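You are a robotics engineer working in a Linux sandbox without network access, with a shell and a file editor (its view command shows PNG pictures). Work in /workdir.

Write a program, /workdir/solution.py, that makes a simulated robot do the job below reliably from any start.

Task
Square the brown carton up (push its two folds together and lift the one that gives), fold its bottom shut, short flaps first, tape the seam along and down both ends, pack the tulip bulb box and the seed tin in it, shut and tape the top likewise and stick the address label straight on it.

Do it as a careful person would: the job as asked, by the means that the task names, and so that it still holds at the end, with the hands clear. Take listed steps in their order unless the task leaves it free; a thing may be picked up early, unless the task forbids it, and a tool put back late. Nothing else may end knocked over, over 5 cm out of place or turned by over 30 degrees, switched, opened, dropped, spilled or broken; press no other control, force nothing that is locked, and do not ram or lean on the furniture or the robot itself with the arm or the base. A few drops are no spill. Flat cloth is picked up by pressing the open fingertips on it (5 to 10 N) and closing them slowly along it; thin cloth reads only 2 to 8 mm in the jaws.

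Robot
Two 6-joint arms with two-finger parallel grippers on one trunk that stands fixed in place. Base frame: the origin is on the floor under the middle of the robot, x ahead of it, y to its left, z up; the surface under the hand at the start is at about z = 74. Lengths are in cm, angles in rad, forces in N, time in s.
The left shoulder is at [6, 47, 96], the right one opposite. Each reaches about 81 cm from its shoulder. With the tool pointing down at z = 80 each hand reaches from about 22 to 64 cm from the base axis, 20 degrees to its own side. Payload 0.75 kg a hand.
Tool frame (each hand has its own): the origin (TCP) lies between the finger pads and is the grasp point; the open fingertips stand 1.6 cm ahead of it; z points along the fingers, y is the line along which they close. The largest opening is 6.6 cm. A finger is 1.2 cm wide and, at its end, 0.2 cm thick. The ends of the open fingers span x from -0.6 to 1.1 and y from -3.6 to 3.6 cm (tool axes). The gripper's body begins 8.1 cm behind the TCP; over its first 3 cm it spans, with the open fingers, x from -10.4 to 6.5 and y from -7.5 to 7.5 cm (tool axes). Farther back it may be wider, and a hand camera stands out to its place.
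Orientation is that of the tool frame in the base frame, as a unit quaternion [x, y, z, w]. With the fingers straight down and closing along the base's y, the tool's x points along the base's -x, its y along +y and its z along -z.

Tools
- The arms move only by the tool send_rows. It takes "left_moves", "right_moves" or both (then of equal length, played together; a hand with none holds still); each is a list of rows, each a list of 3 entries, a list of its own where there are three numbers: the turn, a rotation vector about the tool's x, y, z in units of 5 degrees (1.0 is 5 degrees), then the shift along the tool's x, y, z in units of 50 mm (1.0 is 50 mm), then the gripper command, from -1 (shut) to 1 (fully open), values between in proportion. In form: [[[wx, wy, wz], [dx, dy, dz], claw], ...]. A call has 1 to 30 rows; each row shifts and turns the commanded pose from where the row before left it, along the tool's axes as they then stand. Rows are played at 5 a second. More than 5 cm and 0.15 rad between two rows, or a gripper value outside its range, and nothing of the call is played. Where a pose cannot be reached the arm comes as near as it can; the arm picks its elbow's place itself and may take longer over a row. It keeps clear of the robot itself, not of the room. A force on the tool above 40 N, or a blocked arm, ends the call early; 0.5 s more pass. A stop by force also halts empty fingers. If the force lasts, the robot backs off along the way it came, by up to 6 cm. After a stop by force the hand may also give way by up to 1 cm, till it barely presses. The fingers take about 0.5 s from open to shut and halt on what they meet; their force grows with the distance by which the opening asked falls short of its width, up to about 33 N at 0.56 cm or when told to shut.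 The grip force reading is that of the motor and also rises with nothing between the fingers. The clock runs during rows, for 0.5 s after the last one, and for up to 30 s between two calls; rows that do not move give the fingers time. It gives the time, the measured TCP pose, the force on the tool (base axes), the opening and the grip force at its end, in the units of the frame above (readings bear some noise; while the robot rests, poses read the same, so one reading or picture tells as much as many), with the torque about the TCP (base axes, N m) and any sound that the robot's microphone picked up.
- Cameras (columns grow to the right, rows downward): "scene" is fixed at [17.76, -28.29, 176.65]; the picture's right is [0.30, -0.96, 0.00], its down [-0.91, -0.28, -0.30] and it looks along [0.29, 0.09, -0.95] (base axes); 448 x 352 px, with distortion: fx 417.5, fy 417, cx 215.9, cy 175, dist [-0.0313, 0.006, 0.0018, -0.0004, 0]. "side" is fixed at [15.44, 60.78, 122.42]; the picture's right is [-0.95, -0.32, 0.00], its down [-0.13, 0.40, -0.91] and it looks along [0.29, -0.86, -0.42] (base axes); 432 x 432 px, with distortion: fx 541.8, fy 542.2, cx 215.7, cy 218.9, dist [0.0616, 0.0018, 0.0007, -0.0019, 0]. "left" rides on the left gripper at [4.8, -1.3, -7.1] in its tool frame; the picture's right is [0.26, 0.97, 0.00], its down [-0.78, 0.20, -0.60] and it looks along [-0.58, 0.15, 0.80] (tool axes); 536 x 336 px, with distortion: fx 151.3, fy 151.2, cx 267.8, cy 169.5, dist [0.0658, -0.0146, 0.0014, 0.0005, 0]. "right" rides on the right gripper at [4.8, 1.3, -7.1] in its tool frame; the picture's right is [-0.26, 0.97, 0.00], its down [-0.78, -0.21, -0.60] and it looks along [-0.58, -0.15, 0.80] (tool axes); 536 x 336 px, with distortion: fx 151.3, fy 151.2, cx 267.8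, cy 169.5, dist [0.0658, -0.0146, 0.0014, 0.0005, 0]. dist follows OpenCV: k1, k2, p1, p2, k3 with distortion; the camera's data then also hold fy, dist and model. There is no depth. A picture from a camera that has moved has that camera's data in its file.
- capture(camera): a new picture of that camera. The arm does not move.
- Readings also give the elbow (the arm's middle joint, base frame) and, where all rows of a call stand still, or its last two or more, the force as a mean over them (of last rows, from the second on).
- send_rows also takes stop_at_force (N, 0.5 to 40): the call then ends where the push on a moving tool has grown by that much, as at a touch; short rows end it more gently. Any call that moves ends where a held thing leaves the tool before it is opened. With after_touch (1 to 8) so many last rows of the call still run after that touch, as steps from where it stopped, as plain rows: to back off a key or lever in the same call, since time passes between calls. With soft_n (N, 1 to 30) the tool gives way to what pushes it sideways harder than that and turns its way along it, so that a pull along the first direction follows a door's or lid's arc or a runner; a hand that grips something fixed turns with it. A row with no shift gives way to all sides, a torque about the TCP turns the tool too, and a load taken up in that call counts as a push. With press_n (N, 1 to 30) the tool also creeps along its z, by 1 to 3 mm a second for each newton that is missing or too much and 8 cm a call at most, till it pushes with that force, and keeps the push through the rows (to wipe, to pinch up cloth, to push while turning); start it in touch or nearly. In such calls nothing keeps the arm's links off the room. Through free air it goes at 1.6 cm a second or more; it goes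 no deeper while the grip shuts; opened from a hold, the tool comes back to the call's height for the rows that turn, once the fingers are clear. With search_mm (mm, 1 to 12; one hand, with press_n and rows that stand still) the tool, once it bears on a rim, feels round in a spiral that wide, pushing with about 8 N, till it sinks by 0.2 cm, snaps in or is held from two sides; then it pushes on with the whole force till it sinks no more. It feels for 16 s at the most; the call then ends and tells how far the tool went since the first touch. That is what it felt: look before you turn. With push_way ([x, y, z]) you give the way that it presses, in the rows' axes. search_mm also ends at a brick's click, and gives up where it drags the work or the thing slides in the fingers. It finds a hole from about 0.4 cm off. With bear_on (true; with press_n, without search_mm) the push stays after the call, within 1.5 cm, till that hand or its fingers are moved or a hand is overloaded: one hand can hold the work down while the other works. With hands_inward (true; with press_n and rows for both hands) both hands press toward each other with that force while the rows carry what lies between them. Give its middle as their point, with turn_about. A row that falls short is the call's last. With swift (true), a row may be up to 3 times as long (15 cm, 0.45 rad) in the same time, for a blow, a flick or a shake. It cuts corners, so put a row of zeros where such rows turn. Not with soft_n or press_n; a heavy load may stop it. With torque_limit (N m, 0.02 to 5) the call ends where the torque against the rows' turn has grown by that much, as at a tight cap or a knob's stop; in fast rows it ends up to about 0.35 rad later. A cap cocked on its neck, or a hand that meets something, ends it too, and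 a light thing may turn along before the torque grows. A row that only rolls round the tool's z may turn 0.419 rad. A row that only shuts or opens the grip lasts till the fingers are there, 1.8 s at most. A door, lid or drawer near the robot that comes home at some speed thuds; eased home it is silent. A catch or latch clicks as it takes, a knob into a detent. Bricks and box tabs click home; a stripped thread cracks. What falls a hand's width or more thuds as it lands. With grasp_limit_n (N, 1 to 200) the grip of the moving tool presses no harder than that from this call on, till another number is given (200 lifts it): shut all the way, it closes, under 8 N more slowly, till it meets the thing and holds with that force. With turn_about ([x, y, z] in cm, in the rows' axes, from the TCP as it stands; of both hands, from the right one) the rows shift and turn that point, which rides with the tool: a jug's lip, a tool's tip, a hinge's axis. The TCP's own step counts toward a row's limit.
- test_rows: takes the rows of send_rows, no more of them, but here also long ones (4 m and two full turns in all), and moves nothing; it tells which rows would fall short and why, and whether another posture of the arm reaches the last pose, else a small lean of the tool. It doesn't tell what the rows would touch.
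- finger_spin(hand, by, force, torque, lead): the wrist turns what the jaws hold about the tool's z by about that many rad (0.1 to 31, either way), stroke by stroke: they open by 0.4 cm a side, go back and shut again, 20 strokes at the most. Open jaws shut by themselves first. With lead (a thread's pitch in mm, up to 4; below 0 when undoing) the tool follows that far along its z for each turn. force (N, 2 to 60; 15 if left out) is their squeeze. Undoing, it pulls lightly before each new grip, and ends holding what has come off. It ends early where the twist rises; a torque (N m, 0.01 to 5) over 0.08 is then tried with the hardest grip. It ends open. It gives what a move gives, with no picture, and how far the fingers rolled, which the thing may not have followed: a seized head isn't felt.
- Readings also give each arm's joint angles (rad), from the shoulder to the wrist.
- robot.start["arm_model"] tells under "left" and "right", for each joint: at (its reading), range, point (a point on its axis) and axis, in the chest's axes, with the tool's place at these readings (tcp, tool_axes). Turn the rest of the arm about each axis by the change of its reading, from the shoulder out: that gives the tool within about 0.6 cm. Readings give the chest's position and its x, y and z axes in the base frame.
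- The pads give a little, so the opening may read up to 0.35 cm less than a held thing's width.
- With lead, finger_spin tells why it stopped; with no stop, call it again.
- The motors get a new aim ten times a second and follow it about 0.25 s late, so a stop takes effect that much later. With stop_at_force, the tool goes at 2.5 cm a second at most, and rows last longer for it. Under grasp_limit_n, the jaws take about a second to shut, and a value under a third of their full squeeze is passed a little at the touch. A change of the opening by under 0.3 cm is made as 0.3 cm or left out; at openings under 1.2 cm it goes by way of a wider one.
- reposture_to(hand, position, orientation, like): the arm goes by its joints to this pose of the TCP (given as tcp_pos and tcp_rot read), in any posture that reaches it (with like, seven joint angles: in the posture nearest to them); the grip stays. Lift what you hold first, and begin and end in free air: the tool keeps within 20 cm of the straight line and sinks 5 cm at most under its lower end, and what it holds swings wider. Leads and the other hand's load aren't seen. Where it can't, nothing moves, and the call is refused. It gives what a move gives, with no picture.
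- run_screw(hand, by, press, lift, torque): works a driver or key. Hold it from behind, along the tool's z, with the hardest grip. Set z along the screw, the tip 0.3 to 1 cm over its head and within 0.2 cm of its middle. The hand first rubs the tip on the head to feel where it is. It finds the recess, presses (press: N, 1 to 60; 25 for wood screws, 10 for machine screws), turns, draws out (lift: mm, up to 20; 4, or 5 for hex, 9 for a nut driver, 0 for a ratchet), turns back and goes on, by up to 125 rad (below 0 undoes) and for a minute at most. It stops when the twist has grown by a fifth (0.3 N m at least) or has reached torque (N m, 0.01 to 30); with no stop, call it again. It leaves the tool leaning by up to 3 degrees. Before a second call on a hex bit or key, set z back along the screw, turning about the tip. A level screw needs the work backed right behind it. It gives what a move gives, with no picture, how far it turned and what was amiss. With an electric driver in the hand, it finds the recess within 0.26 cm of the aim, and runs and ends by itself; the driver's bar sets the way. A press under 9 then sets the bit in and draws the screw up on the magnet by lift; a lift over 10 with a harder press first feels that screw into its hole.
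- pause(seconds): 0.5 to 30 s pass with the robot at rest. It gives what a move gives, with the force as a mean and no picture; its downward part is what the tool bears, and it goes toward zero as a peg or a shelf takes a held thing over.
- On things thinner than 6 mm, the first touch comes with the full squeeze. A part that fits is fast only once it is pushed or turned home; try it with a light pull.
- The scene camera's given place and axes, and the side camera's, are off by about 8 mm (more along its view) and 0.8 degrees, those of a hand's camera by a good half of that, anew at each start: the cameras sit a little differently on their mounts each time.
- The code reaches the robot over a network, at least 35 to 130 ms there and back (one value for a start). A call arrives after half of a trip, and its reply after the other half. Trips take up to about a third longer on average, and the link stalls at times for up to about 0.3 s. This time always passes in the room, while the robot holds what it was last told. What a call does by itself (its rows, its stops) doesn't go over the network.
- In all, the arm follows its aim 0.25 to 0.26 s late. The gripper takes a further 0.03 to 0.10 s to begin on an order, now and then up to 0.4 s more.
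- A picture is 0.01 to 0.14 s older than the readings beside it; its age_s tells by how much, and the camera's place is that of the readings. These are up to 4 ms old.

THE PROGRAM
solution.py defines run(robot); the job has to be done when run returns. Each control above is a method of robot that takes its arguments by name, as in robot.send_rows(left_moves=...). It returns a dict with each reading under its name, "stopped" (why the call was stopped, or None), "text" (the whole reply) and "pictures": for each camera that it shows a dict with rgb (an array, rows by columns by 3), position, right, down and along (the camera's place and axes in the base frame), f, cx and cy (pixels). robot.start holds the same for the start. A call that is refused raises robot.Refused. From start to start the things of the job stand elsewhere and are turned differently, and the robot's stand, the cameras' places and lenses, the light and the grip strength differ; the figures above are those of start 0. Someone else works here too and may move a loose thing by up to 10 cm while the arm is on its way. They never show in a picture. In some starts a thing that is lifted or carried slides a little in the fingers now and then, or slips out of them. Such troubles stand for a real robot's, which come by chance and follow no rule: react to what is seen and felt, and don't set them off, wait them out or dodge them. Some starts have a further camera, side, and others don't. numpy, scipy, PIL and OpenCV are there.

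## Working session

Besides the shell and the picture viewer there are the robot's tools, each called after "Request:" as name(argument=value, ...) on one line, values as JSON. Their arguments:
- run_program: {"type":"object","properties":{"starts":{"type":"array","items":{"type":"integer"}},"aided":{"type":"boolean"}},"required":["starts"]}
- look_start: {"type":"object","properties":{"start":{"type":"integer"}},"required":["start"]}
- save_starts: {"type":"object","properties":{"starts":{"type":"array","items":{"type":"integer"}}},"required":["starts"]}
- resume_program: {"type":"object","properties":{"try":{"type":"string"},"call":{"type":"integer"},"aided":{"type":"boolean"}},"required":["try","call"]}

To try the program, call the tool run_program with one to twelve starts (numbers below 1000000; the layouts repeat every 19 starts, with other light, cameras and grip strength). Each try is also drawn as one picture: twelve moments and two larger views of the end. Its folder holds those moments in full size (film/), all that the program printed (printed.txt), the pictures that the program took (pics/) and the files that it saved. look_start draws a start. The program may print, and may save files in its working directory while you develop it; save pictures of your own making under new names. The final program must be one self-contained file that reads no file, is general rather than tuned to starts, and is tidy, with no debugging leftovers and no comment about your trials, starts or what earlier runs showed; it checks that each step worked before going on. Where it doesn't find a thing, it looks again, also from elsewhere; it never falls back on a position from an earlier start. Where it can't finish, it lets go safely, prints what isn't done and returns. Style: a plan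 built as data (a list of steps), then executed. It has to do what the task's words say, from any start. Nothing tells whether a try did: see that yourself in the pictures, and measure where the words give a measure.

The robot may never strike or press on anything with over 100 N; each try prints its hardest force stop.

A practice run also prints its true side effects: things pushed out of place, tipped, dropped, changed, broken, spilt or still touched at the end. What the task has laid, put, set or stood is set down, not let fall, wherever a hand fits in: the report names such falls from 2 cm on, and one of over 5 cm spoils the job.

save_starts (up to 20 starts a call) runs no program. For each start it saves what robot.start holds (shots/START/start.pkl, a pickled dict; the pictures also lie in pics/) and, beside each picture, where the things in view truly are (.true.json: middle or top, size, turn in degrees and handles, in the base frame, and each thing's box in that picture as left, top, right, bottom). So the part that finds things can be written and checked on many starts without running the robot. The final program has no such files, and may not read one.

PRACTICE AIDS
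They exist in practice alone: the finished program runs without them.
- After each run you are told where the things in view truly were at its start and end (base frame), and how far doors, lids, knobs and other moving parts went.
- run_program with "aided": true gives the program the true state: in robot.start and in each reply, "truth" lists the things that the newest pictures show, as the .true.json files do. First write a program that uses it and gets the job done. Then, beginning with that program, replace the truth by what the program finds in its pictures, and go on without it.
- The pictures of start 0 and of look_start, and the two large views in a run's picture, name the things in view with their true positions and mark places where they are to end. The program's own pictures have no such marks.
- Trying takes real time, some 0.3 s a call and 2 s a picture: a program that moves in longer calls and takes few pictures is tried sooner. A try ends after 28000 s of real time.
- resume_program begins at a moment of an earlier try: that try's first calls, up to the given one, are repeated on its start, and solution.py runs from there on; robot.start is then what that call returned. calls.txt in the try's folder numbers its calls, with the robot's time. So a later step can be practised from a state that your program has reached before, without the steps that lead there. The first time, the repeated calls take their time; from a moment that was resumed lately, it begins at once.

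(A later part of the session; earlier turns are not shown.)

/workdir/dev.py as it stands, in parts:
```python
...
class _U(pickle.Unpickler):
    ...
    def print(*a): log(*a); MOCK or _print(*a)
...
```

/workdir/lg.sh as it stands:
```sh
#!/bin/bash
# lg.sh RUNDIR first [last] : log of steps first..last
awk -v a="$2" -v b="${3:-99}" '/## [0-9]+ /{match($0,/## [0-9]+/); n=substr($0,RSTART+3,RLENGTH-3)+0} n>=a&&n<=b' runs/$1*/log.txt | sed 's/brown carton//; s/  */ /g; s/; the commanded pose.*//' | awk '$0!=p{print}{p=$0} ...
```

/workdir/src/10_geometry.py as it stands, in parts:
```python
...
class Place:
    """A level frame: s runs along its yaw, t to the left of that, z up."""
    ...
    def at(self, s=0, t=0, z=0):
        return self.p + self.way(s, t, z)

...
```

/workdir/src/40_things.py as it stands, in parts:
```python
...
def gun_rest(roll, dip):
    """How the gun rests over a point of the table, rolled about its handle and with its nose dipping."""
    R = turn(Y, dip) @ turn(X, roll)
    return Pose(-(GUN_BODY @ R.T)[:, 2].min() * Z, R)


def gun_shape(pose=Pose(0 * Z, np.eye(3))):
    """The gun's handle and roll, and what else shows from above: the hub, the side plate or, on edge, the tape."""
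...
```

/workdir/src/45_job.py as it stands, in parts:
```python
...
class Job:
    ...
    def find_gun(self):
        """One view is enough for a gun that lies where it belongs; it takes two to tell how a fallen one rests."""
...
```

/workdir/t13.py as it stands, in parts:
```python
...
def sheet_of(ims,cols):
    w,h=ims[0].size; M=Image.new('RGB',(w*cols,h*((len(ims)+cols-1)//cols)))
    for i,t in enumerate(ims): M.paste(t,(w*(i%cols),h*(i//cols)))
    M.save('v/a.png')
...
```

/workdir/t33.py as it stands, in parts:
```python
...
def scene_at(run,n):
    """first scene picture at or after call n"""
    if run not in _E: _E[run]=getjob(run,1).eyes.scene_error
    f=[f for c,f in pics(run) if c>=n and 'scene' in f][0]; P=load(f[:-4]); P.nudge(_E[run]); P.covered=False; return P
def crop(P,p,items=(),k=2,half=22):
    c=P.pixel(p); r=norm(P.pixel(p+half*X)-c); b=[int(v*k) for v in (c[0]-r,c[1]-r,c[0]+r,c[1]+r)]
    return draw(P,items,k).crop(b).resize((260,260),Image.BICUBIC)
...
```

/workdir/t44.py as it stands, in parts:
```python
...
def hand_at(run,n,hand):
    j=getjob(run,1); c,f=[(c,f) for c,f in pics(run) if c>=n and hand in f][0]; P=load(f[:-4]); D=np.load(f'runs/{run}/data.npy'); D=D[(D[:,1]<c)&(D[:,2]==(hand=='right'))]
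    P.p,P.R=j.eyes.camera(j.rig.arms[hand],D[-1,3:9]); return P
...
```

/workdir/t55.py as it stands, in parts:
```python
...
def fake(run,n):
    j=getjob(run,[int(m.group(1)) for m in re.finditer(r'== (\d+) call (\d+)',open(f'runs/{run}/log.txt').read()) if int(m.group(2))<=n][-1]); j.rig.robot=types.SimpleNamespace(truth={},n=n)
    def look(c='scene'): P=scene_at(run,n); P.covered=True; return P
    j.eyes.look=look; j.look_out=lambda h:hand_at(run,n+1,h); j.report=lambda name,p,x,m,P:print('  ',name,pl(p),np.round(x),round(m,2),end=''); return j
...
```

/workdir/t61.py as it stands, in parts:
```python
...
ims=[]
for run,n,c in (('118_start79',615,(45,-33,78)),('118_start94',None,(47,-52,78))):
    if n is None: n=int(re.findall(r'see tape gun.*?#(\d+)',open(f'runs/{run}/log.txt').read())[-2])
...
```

```bash
cd /workdir && cat src/85_steps.py; cat dev.py
```

```text
# ---------------------------------------------------------------- the steps and their checks

def calibrate(job):
    job.rig.park()
    views = job.eyes.survey("left") + job.eyes.survey("right")
    expect(len(views) > 5, "the hand cameras did not make out the table")
    misfit = job.eyes.calibrate(views)
    job.trace("misfit", misfit)
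    for hand in HANDS:
        expect(sum(view[0] == hand and m < 60 for view, m in zip(views, misfit)) > 3, f"the {hand} views disagree")


def take_stock(job):
    job.find_label()
    job.find_table()
    job.find_gun()
    job.find_lying_carton()
    for item in (TULIPS, TIN):
        job.find_item(item)
    job.places = {"gun": job.gun, "flat": lying_place(job),
                  "bottom": standing_place(job, ON_FLAPS, standing_needs(ON_FLAPS), 67.5, 12),
                  "packing": standing_place(job, ON_BOTTOM, standing_needs(ON_BOTTOM)[:1], 59, 24),
                  "top": standing_place(job, ON_BOTTOM, standing_needs(ON_BOTTOM), 66.5, 12)}
    job.trace("places")


def clear_way(job, item):
    room = working_room(job)
    if item_strain(job, item, job.find_item(item), room) > 0.1:
        move_item(job, item, waiting_place(job, item, room))
        expect(item_strain(job, item, job.find_item(item), room) < 1, f"the {item.name} is still in the way")


def place_carton(job):
    def off():
        return max(norm(job.flat.at(s) - goal.at(s)) for s in (0, FLAT))

    def good():
        return off() < 1.5 or off() < 4 and lying_strain(job, job.flat) < lying_strain(job, goal) + 1 + 2 * job.attempt

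    goal = job.places["flat"]
    job.find_lying_carton()
    if not good():
        slide_carton(job, goal)
        job.find_lying_carton()
        expect(good(), "the flat carton did not come along")


def open_carton(job):
    job.find_lying_carton()
    if job.angle < 12:
        place_carton(job)
        crack_carton(job, 24 + 3 * min(job.attempt, 3), (0.32, 0.38, 0.26, 0.45)[job.attempt % 4])
        job.find_lying_carton()
    expect(job.angle >= 12, "the fold did not give")


def square_carton(job):
    job.find_lying_carton()
    overbend_carton(job, best_shift(job, job.flat, lying_needs()[-1], pinch_needs(85))[1])
    job.find_lying_carton()
    expect(72 < job.angle < 105, "the carton is not square")


def raise_carton(job):
    job.find_lying_carton()
    goal, top = job.places["bottom"], top_wall(job.flat, job.angle)

    def dislike(way):
        leeway = job.rig.right.posture(to_near_flap(top, *way) + standing_up(top, goal, *way))[0]
        return needs[way].strain(job, job.flat) + way[0] / 10 + abs(way[1]) / 50 + shortfall(20 * (leeway - 0.1))

    needs = pinch_needs(job.angle)
    way = sorted(needs, key=dislike)[job.attempt]
    job.trace("pinch", way, dislike(way))
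    stand_carton(job, goal, *way)
    job.find_box(job.box, OPEN)


def bring_carton(job, stage, within=2):
    """Shift the carton till it stands at its place for a stage, or nearly."""
    goal = job.places[stage]
    for attempt in range(5):
        job.find_box(job.box, job.flaps)
        (along, aside, _), turned = job.box.local(goal.p), abs(goal.yaw - job.box.yaw)
        if max(np.hypot(along, aside), turned / 3, abs(job.shear) / 2 * (job.flaps == OPEN)) < within + max(attempt - 2, 0):
            return
        expect(attempt < 4, "the carton did not come along")
        if job.flaps != SHUT and stage == "bottom":
            tow_carton(job, goal)
        elif job.flaps != SHUT and max(abs(along), turned / 3) < min(abs(aside), 3):
            tow_carton(job, job.box.moved(t=aside))
        else:
            shift_carton(job, goal)


def fold_short_flaps(job, stage):
    job.flaps = OPEN
    bring_carton(job, stage, 3)
    yaw = job.box.yaw
    crease_short_flaps(job)
    job.rig.park()
    job.find_box(job.box, CREASED)
    expect(abs(job.box.yaw - yaw) < 20, "the carton gave way")


def fold_first_long_flap(job, stage):
    bring_carton(job, stage, 3.5)
    if job.flaps == AJAR:
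        catch_far_flap(job)
    else:
        pin_short_flaps(job)
        job.trace("box")
        fold_far_flap(job)
    job.trace("box")


def fold_second_long_flap(job):
    holding, job.holding, job.flaps = job.holding, None, AJAR
    if holding != across_seam:
        fold_near_flap(job, 0 if holding else 6)
        job.trace("box")
        hand_over_flaps(job)
        job.rig.park("right")
    job.find_box(job.box, SHUT, lookouts=())
    job.holding = across_seam


def fetch_gun(job):
    job.find_box(job.box, SHUT, lookouts=())
    job.find_gun()
    take_gun(job)


def tape_seam(job):
    rig, strip = job.rig, Strip(job)
    strip.start()
    strip.run_along()
    strip.finish()
    rig.move(left=[shifted(rig.left.target, by) for by in (3 * Z, job.box.way(-10, 8, 14))], push={"left": 0 * Z})
    job.holding = None
    rig.park("left")


def put_gun_back(job):
    def at_home():
        job.find_gun()
        return job.gun_roll == 0 and norm(job.gun.at(9) - home.at(9)) < 4 and abs(wrap(job.gun.yaw - home.yaw)) < 25

    home = job.places["gun"]
    if not job.held and not at_home():
        job.rig.left.grip = 1
        job.rig.fly(left=shifted(across_seam(job.box), 3 * Z))
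        take_gun(job)
        job.rig.park("left")
    if job.held:
        return_gun(job)
    expect(at_home(), "the tape gun is out of place")
    job.find_box(job.box, SHUT)


def turn_carton(job):
    bring_carton(job, "bottom", 3.5 - 2.5 * job.attempt)
    turn_over(job)
    job.find_box(job.box, OPEN)


def pack_item(job, item):
    def contents():
        return job.cover("card", job.box.moved(z=-3), LONG - 0.5, WIDE - 0.5)[1]

    def inside():
        job.find_box(job.box, OPEN)
        return (contents() > job.filled + item.length * item.width / 2.2
                or box_block(job.box).distance(job.find_item(item).p, level=True) < 0)

    if not inside():
        room = job.box.world(sheet(both_ways(LONG), both_ways(WIDE), -5))
        if item_strain(job, item, job.items[item], room) > 3:
            move_item(job, item, waiting_place(job, item, room))
            job.find_item(item)
        pack(job, item)
        expect(inside(), f"the {item.name} is not in the carton")
    job.filled = contents()


def clear_feeder(job):
    job.find_label()
    job.places["labelling"] = labelling_place(job)
    job.trace("az", job.box.local(job.places["labelling"].p), job.places["labelling"].yaw - job.box.yaw)
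    bring_carton(job, "labelling", 1.8)


def fetch_label(job):
    job.find_label()
    grips = label_grips(job)
    grip = min(grips, key=lambda grip: label_strain(job, job.box, *grip))
    job.trace("az", grip[:2], label_strain(job, job.box, *grip), grip[3], job.rig.left.posture(to_label(job.label, *grip[:2]) + to_carton(job.box, grip[0]))[0])
    take_label(job, *grip[:2])
    ahead = Place(tip_of(job.rig.left.pose), job.box.yaw).moved(4, 0, -2)
    expect(job.cover("metal", ahead, 3, 4)[0] > 8, "the label is not in the fingers")


def label_carton(job):
    stick_label(job)
    job.find_box(job.box, SHUT)
    label, _ = job.find("label", lambda picture: locate([picture], label_shape, job.box.moved(t=LABEL_SIDE)), 0.5)
    expect(abs(label.yaw - job.box.yaw) < 10, "the label is not straight")


Step = namedtuple("Step", "what action details tries back", defaults=((), 1, 0))  # back: steps to repeat before a new try

PLAN = [
    Step("calibrate the arms", calibrate, tries=2),
    Step("find the things", take_stock, tries=2),
    Step("stand the tulip bulb box out of the way", clear_way, (TULIPS,), 4),
    Step("stand the seed tin out of the way", clear_way, (TIN,), 4),
    Step("slide the flat carton to where there is room", place_carton, tries=4),
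    Step("push the folds together and lift one", open_carton, tries=8),
    Step("square the carton up", square_carton, tries=3),
    Step("stand the carton bottom up", raise_carton, tries=3),
    Step("fold the bottom's short flaps", fold_short_flaps, ("bottom",), 2),
    Step("fold the bottom's far long flap", fold_first_long_flap, ("bottom",), 4),
    Step("fold the bottom's near long flap", fold_second_long_flap, tries=3, back=1),
    Step("take the tape gun", fetch_gun, tries=6),
    Step("tape the bottom", tape_seam, tries=3, back=2),
    Step("put the tape gun back", put_gun_back, tries=6),
    Step("turn the carton over", turn_carton, tries=2),
    Step("pack the tulip bulb box", pack_item, (TULIPS,), 5),
    Step("pack the seed tin", pack_item, (TIN,), 5),
    Step("slide the carton to where both arms reach it", bring_carton, ("top",), 2),
    Step("fold the top's short flaps", fold_short_flaps, ("top",), 2),
    Step("fold the top's far long flap", fold_first_long_flap, ("top",), 4),
    Step("fold the top's near long flap", fold_second_long_flap, tries=3, back=1),
    Step("take the tape gun again", fetch_gun, tries=6),
    Step("tape the top", tape_seam, tries=3, back=2),
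    Step("put the tape gun back again", put_gun_back, tries=6),
    Step("make room at the label feeder", clear_feeder, tries=2),
    Step("peel the label off the feeder", fetch_label, tries=3),
    Step("stick the label on", label_carton),
]


def back_off(rig, arm):
    """Take the load off the fingers, whether they squeeze or spread, and draw them back."""
    if arm.grip < grip_for(arm.width - 0.15):
        rig.jaws(**{arm.hand: 1})
    elif grip_for(arm.width) < arm.grip < 1:
        rig.jaws(**{arm.hand: grip_for(arm.width / 2)})
    back = shifted(arm.target, 2 * Z - 5 * arm.target.R[:, 2])
    if not arm.parked and arm.leeway(arm.goal, [arm.target, back]) > 0:
        rig.move(**{arm.hand: back}, step=1.5)


def let_go(job, hands):
    """Stop pushing, lay the gun down and take the hands clear; tell whether that worked."""
    rig = job.rig
    for _ in range(3):
        try:
            if job.held and rig.right.width > 1.5:
                return_gun(job)
            job.held = None
            rig.right.bear()
            rig.play({hand: [rig.arms[hand].q] * 3 for hand in hands}, push=dict.fromkeys(hands, 0 * Z))
            for hand in hands:
                back_off(rig, rig.arms[hand])
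            rig.park(*hands)
            return True
        except (Trouble, rig.robot.Refused) as trouble:
            print(f"Trouble with letting go: {trouble}")
    return False


def carry_out(job, plan, done=0):
    """Work through the plan; give the number of steps done."""
    failures = [0] * len(plan)
    while done < len(plan):
        step, job.attempt = plan[done], failures[done]
        job.trace("step", done)
        try:
            step.action(job, *step.details)
            done += 1
        except (Trouble, ValueError, job.rig.robot.Refused) as trouble:
            print(f"Trouble with '{step.what}': {trouble}")
            failures[done] += 1
            if not let_go(job, HANDS[bool(job.holding):]) or failures[done] == step.tries:
                let_go(job, HANDS)
                break
            done -= step.back
    return done


def run(robot):
    done = carry_out(Job(robot), PLAN)
    if done < len(PLAN):
        print("Not done:", "; ".join(step.what for step in PLAN[done:]))
    else:
        print("The carton is packed, taped and labelled.")
# ---------------- development harness (not part of the final program)
import warnings; warnings.simplefilter("ignore")
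import os,pickle,base64,zlib,time,traceback,io
np.set_printoptions(suppress=True,precision=2,linewidth=200)
_print=print
MOCK=bool(os.environ.get('MOCK')); TRACE=set(); LOG=[]
def log(*a,end='\n'): LOG.append(' '.join(map(str,a))+end); MOCK and _print(*a,end=end)
def flush():
    if not MOCK: open('log.txt','w').write(''.join(LOG))
class Proxy:
    def __init__(s,robot,n=0): s.r=robot; s.n=n; s.start=robot.start; s.Refused=robot.Refused; s.truth={}; s.all={}; s.t=0; s.pics=0; s.note(robot.start)
    def note(s,r):
        if isinstance(r.get('truth'),list) and r['truth']: s.truth={t['name']:t for t in r['truth']}; s.all.update(s.truth)
        if 'left_tcp_pos' in r: s.last=r; s.t=r.get('t',0)
    def __getattr__(s,k):
        if k.startswith('__') or k=='r': raise AttributeError(k)
        def f(**kw):
            s.n+=1
            try: r=getattr(s.r,k)(**kw)
            except s.Refused as e: log('  REFUSED',s.n,k,kw.get('hand'),np.round(s.last[kw['hand']+'_joint angles'],2) if 'hand' in kw else '',np.round(kw.get('like',0),2),e); raise
            s.note(r); s.pics+=k=='capture'
            ex=[l[:200] for l in r.get('text','').split('\n') if l.strip() and 'stops so far' not in l and not l.startswith(('t:','left_','right_','left joints','right joints','chest ','truth','picture'))] if k!='capture' else []
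            if ex and not MOCK: log('  [',s.n,ex,']') if 'heard' not in ex[0] or len(ex)>1 else log(ex[0][7:].upper(),end=' ')
            return r
        return f
    def __getstate__(s): return {'n':s.n,'all':s.all,'last':{k:v for k,v in s.last.items() if k!='pictures'}}
Eyes.__getstate__=lambda s:{**s.__dict__,'latest':{}}
class _P(pickle.Pickler):
    def persistent_id(s,o):
        if isinstance(o,(type,type(log))) and globals().get(o.__name__) is o and o.__module__==__name__: return o.__name__
class _U(pickle.Unpickler):
    def persistent_load(s,n): return globals()[n]
def ck(job,name):
    if not MOCK: f=io.BytesIO(); _P(f).dump(job); open(f'ck_{name}.bin','wb').write(zlib.compress(f.getvalue()))
    log(f'== {name} call {job.rig.robot.n} t {job.rig.robot.t:.0f}'); flush()
def restore(robot):
    job=_U(io.BytesIO(zlib.decompress(base64.b64decode(SAVED)))).load(); old=job.rig.robot.__dict__
    if MOCK: robot.load(old['last'],old['all'],{h:a.sent for h,a in job.rig.arms.items()})
    job.rig.robot=Proxy(robot,old['n']); job.rig.robot.all={**old['all'],**job.rig.robot.all}; job.rig.robot.last=old['last']; job.rig.heard=''; job.__dict__.setdefault('holding',False); job.places.setdefault('gun',job.gun); [a.__dict__.setdefault('unsure',False) for a in job.rig.arms.values()]; return job
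def show(job,*hands,tag=''):
    for h in hands:
        a=job.rig.arms[h]; p,t=a.pose,a.target
        log(f' {tag}{h[0]} tip',tip_of(t).round(1),'err',(tip_of(p)-tip_of(t)).round(2),deg(rotvec(p.R@t.R.T)).round(1),'F',a.force.round(0),'w',a.width)
def tbox(T):
    T={k[13:]:v for k,v in T.items() if k.startswith('brown carton')}
    ax=lambda **S:unit(sum(s*vec(*T[n.replace('_',' ')]['axis']) for n,s in S.items() if n.replace('_',' ') in T))
    a=ax(left_wall=-1,right_wall=-1,back_wall=-1)
    e=ax(front_bottom_flap=-1,back_bottom_flap=1,front_top_flap=1,back_top_flap=-1)
    u=ax(left_bottom_flap=1,right_bottom_flap=-1,left_top_flap=-1,right_top_flap=1)
    c=np.mean([vec(*T[n]['centre'])+d for n,d in (('left wall',10.68*e),('right wall',-10.68*e),('back wall',-7.68*u),('',7.68*u)) if n in T],0)
    e=unit(e-a*(a@e)); return c,np.column_stack([e,a,np.cross(e,a)]),deg(np.arccos(e@u))
def describe(T):
    s=' '.join(f"{n[13:].replace(' wall','W').replace(' bottom flap','B').replace(' top flap','T')}={t['now']:.0f}" for n,t in sorted(T.items()) if "now" in t and (abs(t["now"])>2.5 or "wall" in n) and n[13:] not in ("back wall","right wall"))
    try: c,R,th=tbox(T); s+=f" c={c.round(1)} yaw={wrap(azimuth(R[:,0])+90,180)-90:.0f} ez={R[2,0]:.2f} a={R[:,1].round(2)}"
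    except Exception: pass
    return s
def state(job,*cams,tag=''):
    r=job.rig.robot; T={}
    for c in cams or ('scene',): r.truth={}; r.capture(camera=c); T.update(r.truth)
    r.truth=T; log('   ',tag,describe(T)); return T
def gun_pose(job,cam='right'):
    r=job.rig.robot
    if cam: r.capture(camera=cam)
    g=r.all['red tape gun']; P=job.rig.right.pose; h=vec(*g['handles'][0]); d=vec(*g['centre'])-h
    w=unit(np.cross(d,P.R[:,1])); u=turn(w,-deg(np.arctan2(1.8,9.35)))@unit(d); G=np.column_stack([u,np.cross(w,u),w]); return Pose(P.R.T@(h-P.p),P.R.T@G)
pl=lambda p:f"({p.p[0]:.1f},{p.p[1]:.1f},{p.yaw:.0f})"
def report(job,name,place,extras,match,picture):
    r=job.rig.robot; T=r.truth; s=f"   see {name} {pl(place) if place else ''} {np.round(extras,1) if len(extras) else ''} m={match:.2f} #{r.n}"
    try:
        if name=='held': h=gun_pose(job,None); s+=f" true {deg(np.arctan2(h.R[0,0],h.R[2,0])):.1f} {(h.R.T@h.p).round(1)} roller err {(held_pose(*extras).p+held_pose(*extras).R@ROLLER-h.p-h.R@ROLLER).round(1)}"
        elif 'carton' in name:
            s+=' | '+describe(T); w=T['brown carton']
            if name[0]=='l': s+=f" front err {(place.at(LONG)-w['centre'])[:2].round(1)} {wrap(place.yaw-w['yaw'],90):.1f}"
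            else: l=place.local(vec(*w['centre'])); s+=f" wall {l.round(1)} {wrap(place.yaw-w['yaw'],180):.1f}"
        else:
            t=T[{'label':'address label','tape gun':'red tape gun'}.get(name,name)]; c=t['handles'][0] if name=='tape gun' else t['centre']
            s+=f" err {(place.p-c)[:2].round(1)} {wrap(place.yaw-t['yaw'],90):.0f}"
    except Exception as e: pass
    log(s)
Job.report=report
def trace(job,k,*a):
    arm=job.rig.right; box=job.box; r=job.rig.robot
    if k=='step':
        if a[0]>FIRST: ck(job,str(a[0])); globals()['FIRST']=a[0]
        log('##',a[0],PLAN[a[0]].what)
        if MOCK: r.r.step=a[0]
        return
    if k=='places': log('   places',{n:pl(p) for n,p in job.places.items()},'from',pl(job.flat),'leaflet',[(pl(b.place),b.half.round()) for b in job.leaflet[:1]]); return
    if k in('misfit','floor','az','pinch'): log('  ',k,*[np.round(x,{'misfit':0,'az':2}.get(k,1)) for x in a]); return
    if MOCK: return
    if k=='hands': show(job,*HANDS); return
    aided=bool(r.all) and k in TRACE
    if k=='roller':
        f=lambda P:box.local(P.p+P.R@arm.lever).round(1); s=''
        if aided: h=gun_pose(job); P=arm.pose; G=box.R.T@P.R@h.R; s=f"true {box.local(P.p+P.R@(h.p+h.R@ROLLER)).round(1)} lean {deg(np.arctan2(G[0,0],-G[2,0])):.0f}"
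        log('  ',f(arm.target),f(arm.pose),(box.R.T@arm.force).round(),arm.width,s,'Mz',round(-100*arm.pose.R[:,2]@r.last['right_moment']))
        if 'slide' in TRACE:
            L=job.rig.left; r.truth={}; r.capture(camera='scene'); T=r.truth; s=''
            try: c,R,th=tbox(T); s=f"box {box.local(c).round(1)} yaw {wrap(azimuth(R[:,0])-box.yaw,180):.0f} ez {R[2,0]:.2f} "+' '.join(f"{n[13]}{n.split()[-2][0].upper()}{t['now']:.0f}" for n,t in sorted(T.items()) if 'flap' in n and 'now' in t)
            except Exception: pass
            log('        L',box.local(tip_of(L.pose)).round(1),(box.R.T@L.force).round(),s)
            job.rolls=getattr(job,'rolls',0)+1
            if job.rolls==globals().get('ROLLS'): raise KeyError('enough')
        return
    if k=='item': show(job,'left')
    if not aided: return
    if k in('box','tube'): show(job,*HANDS); state(job,'scene')
    if k=='label': r.capture(camera='scene'); l=r.all['address label']; log('   label',box.local(vec(*l['centre'])).round(1),round(wrap(l['yaw']+90-box.yaw)),l['tilt'],l['foot_top_z'])
    if k=='item': r.capture(camera='left'); t=r.all[a[0].name]; log('    item',t['centre'],t['yaw'],t['tilt'],box and box.local(vec(*t['centre'])).round(1))
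    if k=='gun': r.capture(camera='right'); g=r.all['red tape gun']; log('  gun',g['handles'][0],g['yaw'],g['tilt'],g['foot_top_z']); show(job,'right')
Job.trace=trace

def go(robot,first=0,last=99,job=None):
    global print
    job=job or (restore(robot) if 'SAVED' in globals() else Job(Proxy(robot))); globals()['JOB']=job
    if MOCK: robot.job=job
    def print(*a): log(*a); MOCK or _print(*a)
    try:
        globals()['FIRST']=first
        n=carry_out(job,PLAN[:last],first)
        if n<len(PLAN[:last]): print('GAVE UP at',n)
        else: ck(job,str(n))
    except Exception as e:
        if MOCK: raise
        print('CRASH',repr(e)[:200]); log(traceback.format_exc())
    flush(); return job
DATA=[]
def _note(s,r,hands,o=Rig.note):
    if not MOCK and not r['stopped']:
        for h in hands:
            a=s.arms[h]; q=np.delete(r[h+'_joint angles'],2)*JOINT_SIGN[h]; c=inverse(h,a.sent,q)
            if c is not None: DATA.append(np.r_[FIRST,s.robot.n,h=='right',q,c,a.goal,r[h+'_ft_force'],r[h+'_moment'],a.push,a.lever,a.weight*a.centre])
    return o(s,r,hands)
Rig.note=_note
_flush=flush
def flush():
    _flush()
    if not MOCK: np.save('data.npy',np.array(DATA))
def trace_both(job,tag):
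    b=job.box; r=job.rig.robot; r.truth={}; r.capture(camera='scene'); T=r.truth; s=''
    try: c,R,th=tbox(T); s=f"box {b.local(c).round(1)} yaw {wrap(azimuth(R[:,0])-b.yaw,180):.0f} tilt {deg(b.R.T@R[:,1])[:2].round()} th {th:.0f} "+' '.join(f"{n[13]}{n.split()[-2][0].upper()}{t['now']:.0f}" for n,t in sorted(T.items()) if 'flap' in n and 'now' in t and abs(t['now'])>2)
    except Exception: pass
    log(tag,*[f"{b.local(tip_of(a.pose)).round(1)} F{(-b.R.T@a.force).round()}" for a in job.rig.arms.values()],job.rig.right.width,job.rig.right.squeeze,s)
```

```bash
cd /workdir && cat src/65_tape.py; cat src/35_fit.py; cat t55.py
```

```text
# ---------------------------------------------------------------- taping

def lifting_way(job, dip):
    """The way onto the gun's handle, up, round to where the gun points outward, and to the carton's right end."""
    gun, home, hanging = job.gun, job.places["gun"], held_pose(*HELD)
    facing, outward = gun.yaw + job.gun_roll, azimuth(home.p - SHOULDER["right"])
    ahead = np.clip(STAND_FRONT + 12 - gun.at(-6)[0], 0, 4)  # near the stand, the nose is not dragged back

    def way(lean, up, off, long_way):
        by = wrap(outward + off - facing)
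        by -= long_way * np.copysign(360, by)
        lifting = [Pose(gun.at(1 + s, 0, 1 + z), aim(facing, pitch)) for s, z, pitch in ((0, 20, 90 - lean), (0, 0, 90 - lean), (2 + ahead, 14, 85 - lean))]
        turning = [Pose(gun.moved(6 + ahead).toward(home.moved(7), share).at(z=up), aim(facing + share * by, pitch))
                   for share, pitch in np.linspace((0, 70 - abs(lean) / 2), (1, 70 + job.gun_roll / 9), 7)]
        return [*lifting, *turning, Pose(home.at(10, 0, 33), aim(outward + off, 15)),
                *[with_gun(hanging, job.box, *stage) for stage in ((22, 4, -15, -6), (18, 3, -10, -6))]]

    def clear(way):
        noses = [pose.p + far * (cos(job.gun_roll) * cos(dip) * np.cross(pose.R[:, 1], Z) - sin(dip) * Z)
                 for pose, far in product(way[4:-3], (14, NOSE))]
        return min(job.clearance(hand_points(way[:3]), gun) + 1, job.clearance(vec(*noses), gun) - 3)

    return best_way(job.rig.right, (way(*how) for how in product((0, 25, -25), (31, 26), (45, 60, 30), (0, 1))), clear=clear)


def topple_gun(job):
    """Ease a gun that stands on edge over, to the side with more room."""
    def room(side):
        points = gun.world(sheet((-5, NOSE), (3 * side, 14 * side), 0))
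        return min(job.clearance(points, gun), job.inland(points).min() + 3)

    rig, gun = job.rig, job.gun.moved(z=GUN_LEVEL - job.gun.p[2])
    side = max((1, -1), key=room)
    path = best_way(rig.right, ([gun.tool(12.6 * cos(job.gun_dip + 11), side * t, z, az, pitch) for t, z in ((-6, 16), (-6, 6), (5, 6), (5, 16))]
                                for az, pitch in product((0, 180), (90, 70))))
    rig.right.grip = -1
    rig.fly(right=path)
    rig.move(right=path[1:], step=1.2)
    rig.park("right")


def take_gun(job):
    """Pinch the handle from above, lift it so that the gun swings down in the pinch, and show it to the cameras."""
    if job.gun_roll == 90:
        topple_gun(job)
        job.find_gun()
        expect(job.gun_roll != 90, "the tape gun stands on edge")
    rig, path = job.rig, lifting_way(job, 52)
    rig.right.grip = 1
    rig.fly(right=path)
    rig.move(right=shifted(path[1], 3 * Z))
    rig.settle("right")
    rig.move(right=path[1], step=1)
    rig.jaws(rows=5, limit=200, right=-1)
    expect(1.8 < rig.right.width < 2.8, "the fingers missed the tape gun's handle")
    rig.move(right=path[2:-3], step=2.5, push={"right": GUN_WEIGHT * Z})
    rig.right.push = 0 * Z
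    job.hold_gun(held_pose(*HELD))
    dip = deg(np.arccos(min(PAD_GRIP * rig.right.squeeze / (GUN_WEIGHT * GUN_CENTRE[0]), 0.75)))
    pitch = dip - HELD[0]
    for _ in range(3):
        rig.move(right=[Pose(path[-3].p, aim(azimuth(path[-3].R[:, 2]), pitch)), *path[-2:]], step=2.5, hold=2)
        job.find_gun_in_hand()
        pitch -= 0.5 * (HELD[0] - job.slant)
        if job.slant > HELD[0] - 3:
            break
        rig.move(right=path[-2], step=2.5)


def gun_over(box, s, z, lean, t=0):
    """The gun's pose with the roller's middle at a point over the seam; it leans back by lean."""
    R = box.R @ turn(Y, -lean) @ np.column_stack([-Z, -X, Y])
    return Pose(box.at(s, t, z) - R @ ROLLER, R)


def with_gun(held, box, *stage):
    gun = gun_over(box, *stage)
    R = gun.R @ held.R.T
    return Pose(gun.p - R @ held.p, R)


class Strip:
    """Lays one strip: up the left end, along the seam, down the right end. Each 2 cm that stick are heard to rip."""

    WALL, TOP = LONG + CARD / 2 + ROLLER_RADIUS, CARD / 2 + ROLLER_RADIUS
    APPROACH = (20, 6, -20, -6), (8, 6, -15, -8), (-12, 5, -8, -8), (-15.5, 3, -5, -6)
    ASIDE = -1.4, 1.4, -3, 3

    def __init__(self, job):
        self.job, self.rig, self.box = job, job.rig, job.box
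        self.stage, self.width = (-15, -5, 0), job.rig.right.width
        self.line = self.side = 0.0  # where the seam has been felt to be, and how far the arm has to aim off it

    def hand(self, *stage):
        return with_gun(self.job.held, self.box, *stage)

    @property
    def roller(self):
        pose = self.rig.right.pose
        return self.box.local(pose.p + pose.R @ self.rig.right.lever)

    @property
    def lag(self):
        """How far the roller has given way, told by how far the handle has forced the jaws apart."""
        return np.interp(self.rig.right.width - self.width, (0.01, 0.04, 0.8), (0.6, 1.7, 7.5))

    def roll(self, s, z, lean, along=0, down=0, step=0.7, **options):
        """Move the roller, keeping it over the seam and pushing with these forces; give the number of rips."""
        stages = np.linspace(self.stage, (s, z, lean), int(abs(lean - self.stage[2]) / 6) + 2)[1:]
        self.stage, self.rig.heard = stages[-1], ""
        self.rig.move(right=[self.hand(*stage, self.line + self.side) for stage in stages], step=step,
                      push={"right": self.box.way(along, 0, -down)}, **options)
        self.side = np.clip(self.side + 0.5 * (self.line - self.roller[1]), -1.2, 1.2)
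        self.job.trace("roller")
        return self.rig.heard.count("rip")

    def stick(self, stage, onward, off, along=0, down=0):
        """Roll on to a stage; where nothing rips, roll a little onward, then lift off and feel for the seam to either side."""
        if self.roll(*stage, along, down):
            return
        stage, middle = vec(*stage) + (*onward, 0), self.line
        for by in (*self.ASIDE, None):
            if self.roll(*stage, 1.3 * along, 1.3 * down, hold=1):
                return
            expect(by and "snap" not in self.rig.heard, "the tape does not stick")
            if self.roll(*stage + (*off, 0)):
                self.roll(*stage, along, down)
                return
            self.line = middle + by
            self.roll(*stage + (*off, 0))

    def start(self):
        arm = self.rig.right
        self.rig.move(step=2.5, right=[self.hand(*stage) for stage in (*self.APPROACH, (-15.5, -2, 0, -2), self.stage)])
        for self.line in (0, *self.ASIDE):
            self.roll(-14, -5, -2, step=1.5)
            self.rig.settle("right", within=0.2)
            self.roll(-self.WALL - 0.5, -5, -2)
            bite, rips, free = 2.2, 0, arm.moment  # the gun gives way in the pinch
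            for z in (-5, -4.5, -3.9):
                rips += self.roll(bite - self.WALL, z, 1, 5, hold=int(not rips))
                force = abs((arm.moment - free) @ arm.pose.R[:, 2]) / arm.lever[0]
                bite += np.clip(0.5 * (5 - force), 0, 0.8) * (not rips)
            rips = rips or self.roll(-self.WALL - 1, -3.9, -2)
            if rips:
                break
        expect(rips, "the tape did not stick to the left end")
        if rips < 2:
            self.stick((bite - self.WALL, -3, 1), (0, 0.5), (-3.2, 0), 5)
        self.roll(bite - self.WALL, -1.2, 1, 5)
        self.roll(0.8 - self.WALL, -0.3, -2, 2)
        for s in (0.6 - self.WALL, -9):
            self.roll(s, self.TOP + 0.6, -4)

    def run_along(self):
        """The left hand makes way only once the tape has taken on both flaps."""
        force = 9
        self.roll(-9.4, self.TOP - 0.2, -4, 0, force, hold=1)
        expect(self.roller[2] > self.TOP - 1.2, "the roller is not on the carton")
        for s in np.linspace(-7.1, 6.7, 6):
            self.stick((s, self.TOP - 0.2, -6), (0.6, 0), (0, 1.2), 1, force)
            expect(self.lag < 3, "the roller has stuck")
            force = np.clip(force + 0.5 * (6 - self.rig.right.force[2]), 5, 16)
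            if self.job.holding == across_seam:
                self.job.holding = beside_seam
                shift_hold(self.rig, "left", [round_gun(self.box), beside_seam(self.box)], 20, grip=-1)
        self.roll(9.4, self.TOP - 0.2, -6, 1, force)
        self.roll(10, self.TOP + 0.3, -8)
        self.roll(self.WALL + 1.5, self.TOP + 1, -70, step=2.5)

    def finish(self):
        z = self.lag - 1.3
        self.roll(self.WALL + 1.7, z, -90, step=2)
        self.stick((self.WALL, z, -90), (-0.4, -0.5), (1.8, 0), -6)
        for z in np.arange(self.stage[1] - 0.6, -6, -0.6):
            ripped = self.roll(self.stage[0], z, -90, -7)
            if self.roller[2] - self.lag < (-3.1 if ripped else -5):
                break
        for lean in (-50, -40, -32, -24, -16):
            give = self.lag - 0.6
            self.roll(self.WALL - 0.5 * give * cos(lean), -4.3 - give * sin(lean), lean, -4, step=2)
            if "snap" in self.rig.heard:
                break
        self.rig.move(right=[self.hand(self.WALL + 6, -3, lean), self.hand(*self.APPROACH[0])], step=1.5, push={"right": 0 * Z})
        expect("snap" in self.rig.heard, "the blade did not cut the tape")

    def withdraw(self):
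        """Take the gun off the carton from wherever it is."""
        stages = [stage for stage in self.APPROACH[::-1] if stage[0] > min(self.roller[0], 20) - 7]
        self.rig.move(right=[self.hand(*stage) for stage in stages], step=2, push={"right": 0 * Z})


def return_gun(job):
    """Stand the gun on its nose and lower the handle till it lies as it lay."""
    rig, gun = job.rig, job.places["gun"]
    reach = (NOSE - job.held.R[:, 0] @ (PINCH * Z - job.held.p)) * X

    def hand(dip, pitch, az, up=0):
        pinch = gun.at(NOSE) + (up + 0.8 * sin(dip)) * Z - aim(gun.yaw + az, dip - 90) @ reach
        R = aim(gun.yaw + az, pitch)
        return Pose(pinch - PINCH * R[:, 2], R)

    def way(pitch, az):
        return [*[hand(66, 66 - job.slant, az, up) for up in (8, 2)],
                *[hand(dip, np.interp(dip, (0, 66), (pitch, 66 - job.slant)), np.interp(dip, (0, 30), (0.3 * az, az)))
                  for dip in range(66, -1, -11)]]

    Strip(job).withdraw()
    path = best_way(rig.right, (way(pitch, az) for az in (0, 15, 30) for pitch in (70, 52, 90)), onward=True)
    rig.move(right=path[:2], step=2.5)
    rig.settle("right", within=0.3)
    job.trace("gun")
    rig.right.bear()
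    rig.move(right=path[2:], step=1.5)
    job.trace("gun")
    rig.jaws(rows=4, right=0.6)
    job.held = None
    rig.move(right=shifted(rig.right.target, 14 * Z))
    rig.park("right")


# ---------------------------------------------------------------- fitting shapes to pictures
# A shape is a list of convex parts, each given by the shade that it shows and by its corners.

def cuboid(s, t, z):
    return vec(*product(*map(np.atleast_1d, (s, t, z))))


def drum(s, t, z, radius):
    return np.vstack([cuboid(s + radius * cos(angle), t + radius * sin(angle), z) for angle in range(0, 360, 15)])


def search(picture, shape, z, yaws, barred=lambda points: False):
    """The place where a top view is most like the shape."""
    cell = 0.5
    half = int(max(norm(corners[:, :2], axis=1).max() for _, corners in shape) / cell) + 5
    views = [picture.sample(picture.shades[shade], floor_grid(z + corners[:, 2].max(), cell)) for shade, corners in shape]
    grid, found = floor_grid(z, cell), []
    penalty = 9.0 * barred(grid)
    for yaw in yaws:
        likeness = -penalty
        for (_, corners), view in zip(shape, views):
            inside = np.zeros((2 * half + 1,) * 2, np.uint8)
            outline = half - (corners @ turn(Z, yaw).T)[:, 1::-1] / cell
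            cv2.fillConvexPoly(inside, cv2.convexHull(outline.round().astype(np.int32)), 1)
            ring = morph(inside, cv2.MORPH_DILATE, 4) & (inside == 0)
            likeness = likeness + cv2.filter2D(view, -1, inside / inside.sum() - ring / ring.sum())
        found.append((likeness.max(), Place(grid.reshape(-1, 3)[likeness.argmax()], yaw)))
    return max(found, key=lambda f: f[0])[1]


def rim(picture, corners):
    """Weights of the corners that give points round a part's silhouette, and the outward way at each."""
    local = (corners - picture.p) @ picture.R
    hull = cv2.convexHull((local[:, :2] / np.maximum(local[:, 2:], 0.1)).astype(np.float32), returnPoints=False)[:, 0]
    weights, sides, pick = [], [], np.eye(len(corners))
    for a, b in zip(hull, np.roll(hull, -1)):
        across = np.cross(corners[b] - corners[a], unit(corners[a] - picture.p))
        count = int(norm(across) / 0.7 + 0.6)
        weights += [pick[a] + (i + 0.5) / count * (pick[b] - pick[a]) for i in range(count)]
        sides += [corners[b] - corners[a]] * count
    points = np.reshape(weights, (-1, len(corners))) @ corners
    along = picture.pixel(points + 0.01 * np.reshape(sides, (-1, 3))) - picture.pixel(points)
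    return np.reshape(weights, (-1, len(corners))), along[:, ::-1] * (1, -1) / norm(along, axis=1, keepdims=True).clip(1e-9)


def edges(picture, model, x, steps, reach):
    """How far (cm) the pictured edges lie outside the model's, where they show, and how that changes with x."""
    parts, variants = model(x), [model(x + step) for step in np.diag(steps)]
    hulls = [cv2.convexHull(picture.pixel(corners).astype(np.float32)) for _, corners in parts]
    found = []
    for i, (shade, corners) in enumerate(parts):
        weights, outward = rim(picture, corners)
        pixels = picture.pixel(weights @ corners)
        scale = norm(picture.pixel(weights @ corners + 0.1 * picture.R[:, 0]) - pixels, axis=1).clip(1e-3) / 0.1
        line = pixels[:, None] + np.linspace(-reach, reach, 15)[:, None] * (outward * scale[:, None])[:, None]
        profile, grey = (cv2.remap(picture.shades[kind], *np.moveaxis(line.clip(-9, 2000).astype(np.float32), -1, 0),
                                   cv2.INTER_LINEAR, borderValue=np.nan) for kind in (shade, "grey"))
        inner, outer = np.nan_to_num(profile[:, :2].mean(1)), np.nan_to_num(profile[:, -2:].mean(1))
        screened = picture.covered | (picture.ground(pixels, STAND_TOP)[:, 0] < STAND_FRONT + reach + 0.5)
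        hidden = np.isnan(profile).any(1) | (grey[:, -2:].mean(1) > 0) & screened & (shade != "paper")
        offsets = reach * (2 * np.nan_to_num(profile.mean(1)) - inner - outer) / np.maximum(inner - outer, 0.1)
        slopes = np.column_stack([((picture.pixel(weights @ variant[i][1]) - pixels) * outward).sum(1) / scale
                                  for variant in variants])
        alike = [hull for j, hull in enumerate(hulls) if j != i and parts[j][0] == shade]
        free = [all(cv2.pointPolygonTest(hull, beyond, False) < 0 for hull in alike)
                for beyond in (pixels + 0.6 * outward * scale[:, None]).tolist()]
        found.append([values[free] for values in (offsets, slopes, (inner - outer > 0.9) & ~hidden, hidden)])
    return [np.concatenate(part) for part in zip(*found)]


def fit(pictures, model, start, spread, reaches=(2.4, 2.4, 1.5, 1.5, 0.9, 0.9, 0.7)):
    """The numbers x that make model(x) match the pictures, and the share of its open edges that then do."""
    spread, change = vec(*spread), np.zeros(len(start))
    for reach in reaches:
        found = [edges(picture, model, start + change * spread, 0.02 * spread, reach) for picture in pictures]
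        offset, slope, shown, hidden = map(np.concatenate, zip(*found))
        slope, step = slope / 0.02, 0 * change
        for _ in range(3):
            weight = shown / ((0.25 * reach) ** 2 + (offset - slope @ step) ** 2) / 3
            step = np.linalg.solve((slope.T * weight) @ slope + np.eye(len(step)), (slope.T * weight) @ offset - change)
        change = change + step
    matched = shown & (np.abs(offset - slope @ step) < 0.3)
    return start + change * spread, matched.sum() / max((~hidden).sum(), 0.5 * len(hidden))


def locate(pictures, shape, guess, extras=(), spread=(3, 3, 10)):
    """Fit a shape that stands level near a place; extras are further numbers that the shape takes."""
    def model(x):
        place = Place((*x[:2], guess.p[2]), x[2])
        return [(shade, place.world(corners)) for shade, corners in shape(*x[3:])]

    x, match = fit(pictures, model, vec(*guess.p[:2], guess.yaw, *extras), spread)
    return Place((*x[:2], guess.p[2]), x[2]), x[3:], match


def best_fit(fits):
    return max(fits, key=lambda found: found[-1])
from t44 import *
import types
def fake(run,n):
    j=getjob(run,[int(m.group(1)) for m in re.finditer(r'== (\d+) call (\d+)',open(f'runs/{run}/log.txt').read()) if int(m.group(2))<=n][-1]); j.rig.robot=types.SimpleNamespace(truth={},n=n)
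    def look(c='scene'): P=scene_at(run,n); P.covered=True; return P
    j.eyes.look=look; j.look_out=lambda h:hand_at(run,n+1,h); j.report=lambda name,p,x,m,P:print('  ',name,pl(p),np.round(x),round(m,2),end=''); return j
if __name__=='__main__':
  for a in (('116_start78',654),('111_start48',697),('115_start59',689),('116_start78',641)):
    j=fake(*a); j.find_gun(); print(' ->',j.gun.p.round(1),j.gun_roll)
```

```bash
sleep 120; cat /tmp/ma.txt | cut -c1-220
```

```text
(no output)
```

```bash
sleep 60; cat /tmp/ma.txt | cut -c1-220; cat /tmp/m1.txt | wc -l
```

```text
0 446 3203 15s {7.stand_carton r stand: 0.5}
1 446 3211 14s {7.stand_carton r stand: 0.6}
2 445 3182 15s {25.take_label l stand: 0.4}
3 430 3082 14s {7.stand_carton r stand: 0.5}
4 415 2990 14s {7.stand_carton r stand: 0.5, 14.go r gun: 0.4}
5 446 3181 15s {7.stand_carton r stand: 0.5}
6 430 3048 15s {7.stand_carton r stand: 0.3}
7 430 3096 15s {}
8 430 3055 14s {7.stand_carton r stand: 0.5}
9 416 3022 14s {7.stand_carton r stand: 0.7}
10 431 3110 15s {}
11 447 3176 15s {2.carry l feeder: 0.1}
12 429 3044 14s {}
13 433 3092 14s {6.overbend_carton l feeder: 0.2, 7.stand_carton r room2: 0.0, 19.fold_far_flap l room1: 0.02, 20.shift_hold l room1: 0.01, 22.shift_hold l room1: 0.01}
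14 430 3109 14s {}
15 428 3144 15s {}
16 416 3132 14s {14.go l stand: 0.6, 14.turn_over l stand: 0.6}
17 430 3048 15s {6.overbend_carton l feeder: 0.1, 14.go l feeder: -0.1, 14.turn_over l feeder: 0.0, 17.shift_carton l feeder: 0.2, 25.take_label l stand: 0.4}
18 432 3147 14s {7.stand_carton r stand: 0.5}
10
```

```bash
cd /workdir && cat t44.py t42.py && cat > t62.py <<'E'
from t55 import *
for a in (('118_start94',734),('118_start79',615),('116_start78',654),('111_start48',697)):
    j=fake(*a)
    try: j.find_gun(); print(' ->',j.gun.p.round(1),j.gun_roll)
    except Exception as e: print(repr(e))
E
python3 t62.py; C="(52,-52,78)" H=24 python3 t42.py 118_start94 734 735 736 737 738 739 740
```

```text
from t33 import *
RESTS = (0,0), (180,0), (90,-7), (-90,27), (-90,10), (-90,-20), (0,15), (180,15)
def hand_at(run,n,hand):
    j=getjob(run,1); c,f=[(c,f) for c,f in pics(run) if c>=n and hand in f][0]; P=load(f[:-4]); D=np.load(f'runs/{run}/data.npy'); D=D[(D[:,1]<c)&(D[:,2]==(hand=='right'))]
    P.p,P.R=j.eyes.camera(j.rig.arms[hand],D[-1,3:9]); return P
ims=[]
def test(run,n,two=True):
    P=scene_at(run,n); P.covered=True; Ps=[P]+([hand_at(run,n+1,'right')] if two else []); out=[]; t0=time.time()
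    for rest in RESTS:
        sh=lambda *x:gun_shape(gun_rest(*x))
        p,x,m=max((locate(Ps,sh,search(Q,sh(*rest),TABLE,ALL_ROUND),rest,(3,3,10,3,5)) for Q in Ps),key=lambda f:f[2]); out.append((m,x,p))
    out.sort(key=lambda o:-o[0]); m,x,p=out[0]
    print(run,n,[f"{x.round()}:{pl(p)} {m:.2f}" for m,x,p in out[:3]],round(time.time()-t0))
    for Q in Ps: ims.append(crop(Q,p.at(9,0,4),[put(p,sh(*x))],k=3,half=19))
if __name__=='__main__':
  for a in (('116_start78',654),('111_start48',697),('115_start59',689),('115_start65',573,0),('116_start78',641,0)): test(*a)
  sheet_of(ims,4)
# t42.py RUN call... : crops of the scene pictures at these calls
from t33 import *
import sys,os
run=sys.argv[1]; ims=[]
c=vec(*eval(os.environ.get('C','(38,-12,88)')))
for n in sys.argv[2:]:
    ims.append(crop(scene_at(run,int(n)),c,half=float(os.environ.get('H',22))))
sheet_of(ims,min(4,len(ims)))
   tape gun (46.3,-61.3,29) [0. 0.] 0   tape gun (43.0,-47.5,-25) [-90.  48.] 0.26Trouble('the tape gun is not to be seen')
   tape gun (40.5,-32.8,-25) [ 0. -0.] 0   tape gun (40.3,-31.2,-14) [-87.  47.] 0.54 -> [ 40.3 -31.2  90.7] 90
   tape gun (23.4,-54.6,-1) [ 0. -0.] 0   tape gun (22.6,-53.4,5) [-91. -13.] 0.57 -> [ 22.6 -53.4  79.2] 90
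   tape gun (28.5,-45.4,-18) [0. 0.] 0   tape gun (28.3,-45.7,-15) [-89. -21.] 0.84 -> [ 28.3 -45.7  77.4] 90Traceback (most recent call last):
  File "/workdir/t42.py", line 7, in <module>
    ims.append(crop(scene_at(run,int(n)),c,half=float(os.environ.get('H',22))))
                    ~~~~~~~~^^^^^^^^^^^^
  File "/workdir/t33.py", line 12, in scene_at
    f=[f for c,f in pics(run) if c>=n and 'scene' in f][0]; P=load(f[:-4]); P.nudge(_E[run]); P.covered=False; return P
      ~~~~~~~~~~~~~~~~~~~~~~~~~~~~~~~~~~~~~~~~~~~~~~~~~^^^
IndexError: list index out of range
```

```bash
cd /workdir && cat > t62.py <<'E'
from t55 import *
run,n='118_start94',734
P=scene_at(run,n); P.covered=True; Ps=[P,hand_at(run,n+1,'right')]
sh=lambda *x:gun_shape(gun_rest(*x))
ims=[]
p=Place((43.0,-47.5,74),-25)
for Q in Ps: ims.append(crop(Q,p.at(9,0,4),[put(p,sh(-90,48))],k=3,half=19))
for Q in Ps: ims.append(crop(Q,p.at(9,0,4),[],k=3,half=19))
sheet_of(ims,4)
E
python3 t62.py; grep -n "gun" runs/118_start94/printed.txt | head; W=200 ./lg.sh 118_start94 23 27 | tail -20
```

```text
1:Trouble with 'put the tape gun back again': the tape gun is not to be seen
2:Trouble with 'put the tape gun back again': the tape gun is not to be seen
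3:Trouble with 'put the tape gun back again': the tape gun is not to be seen
4:Trouble with 'put the tape gun back again': the tape gun is not to be seen
 see standing carton (40.8,-14.6,-83) [-0.1 90. 90. 90. 90. 0. 0. ] m=0.80 #699 | wall [-0.2 7.3 -5.2] -0.5
 see label (44.7,-14.0,-85) m=1.00 #699 err [0.4 0.1] 0
== 27 call 699 t 1073
## 23 put the tape gun back again
 see tape gun (46.3,-61.3,29) [0. 0.] m=0.00 #710 err [ 1.2 -12.5] -33
 see tape gun (59.6,-56.4,152) [-91.2 -22.6] m=0.26 #714 err [14.5 -7.6] -0
Trouble with 'put the tape gun back again': the tape gun is not to be seen
## 23 put the tape gun back again
 see tape gun (46.3,-61.3,29) [0. 0.] m=0.00 #718 err [ 1.2 -12.5] -33
 see tape gun (61.1,-58.2,148) [90.4 -6.4] m=0.23 #722 err [16. -9.4] -4
Trouble with 'put the tape gun back again': the tape gun is not to be seen
## 23 put the tape gun back again
 see tape gun (46.2,-61.4,29) [0. 0.] m=0.00 #726 err [ 1.1 -12.6] -33
 see tape gun (59.7,-56.2,153) [-91. -22.3] m=0.25 #730 err [14.6 -7.4] 1
Trouble with 'put the tape gun back again': the tape gun is not to be seen
## 23 put the tape gun back again
 see tape gun (46.3,-61.3,29) [0. 0.] m=0.00 #734 err [ 1.2 -12.5] -33
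 see tape gun (59.7,-56.2,153) [-91.1 -22.6] m=0.23 #738 err [14.6 -7.4] 1
Trouble with 'put the tape gun back again': the tape gun is not to be seen
GAVE UP at 23
```

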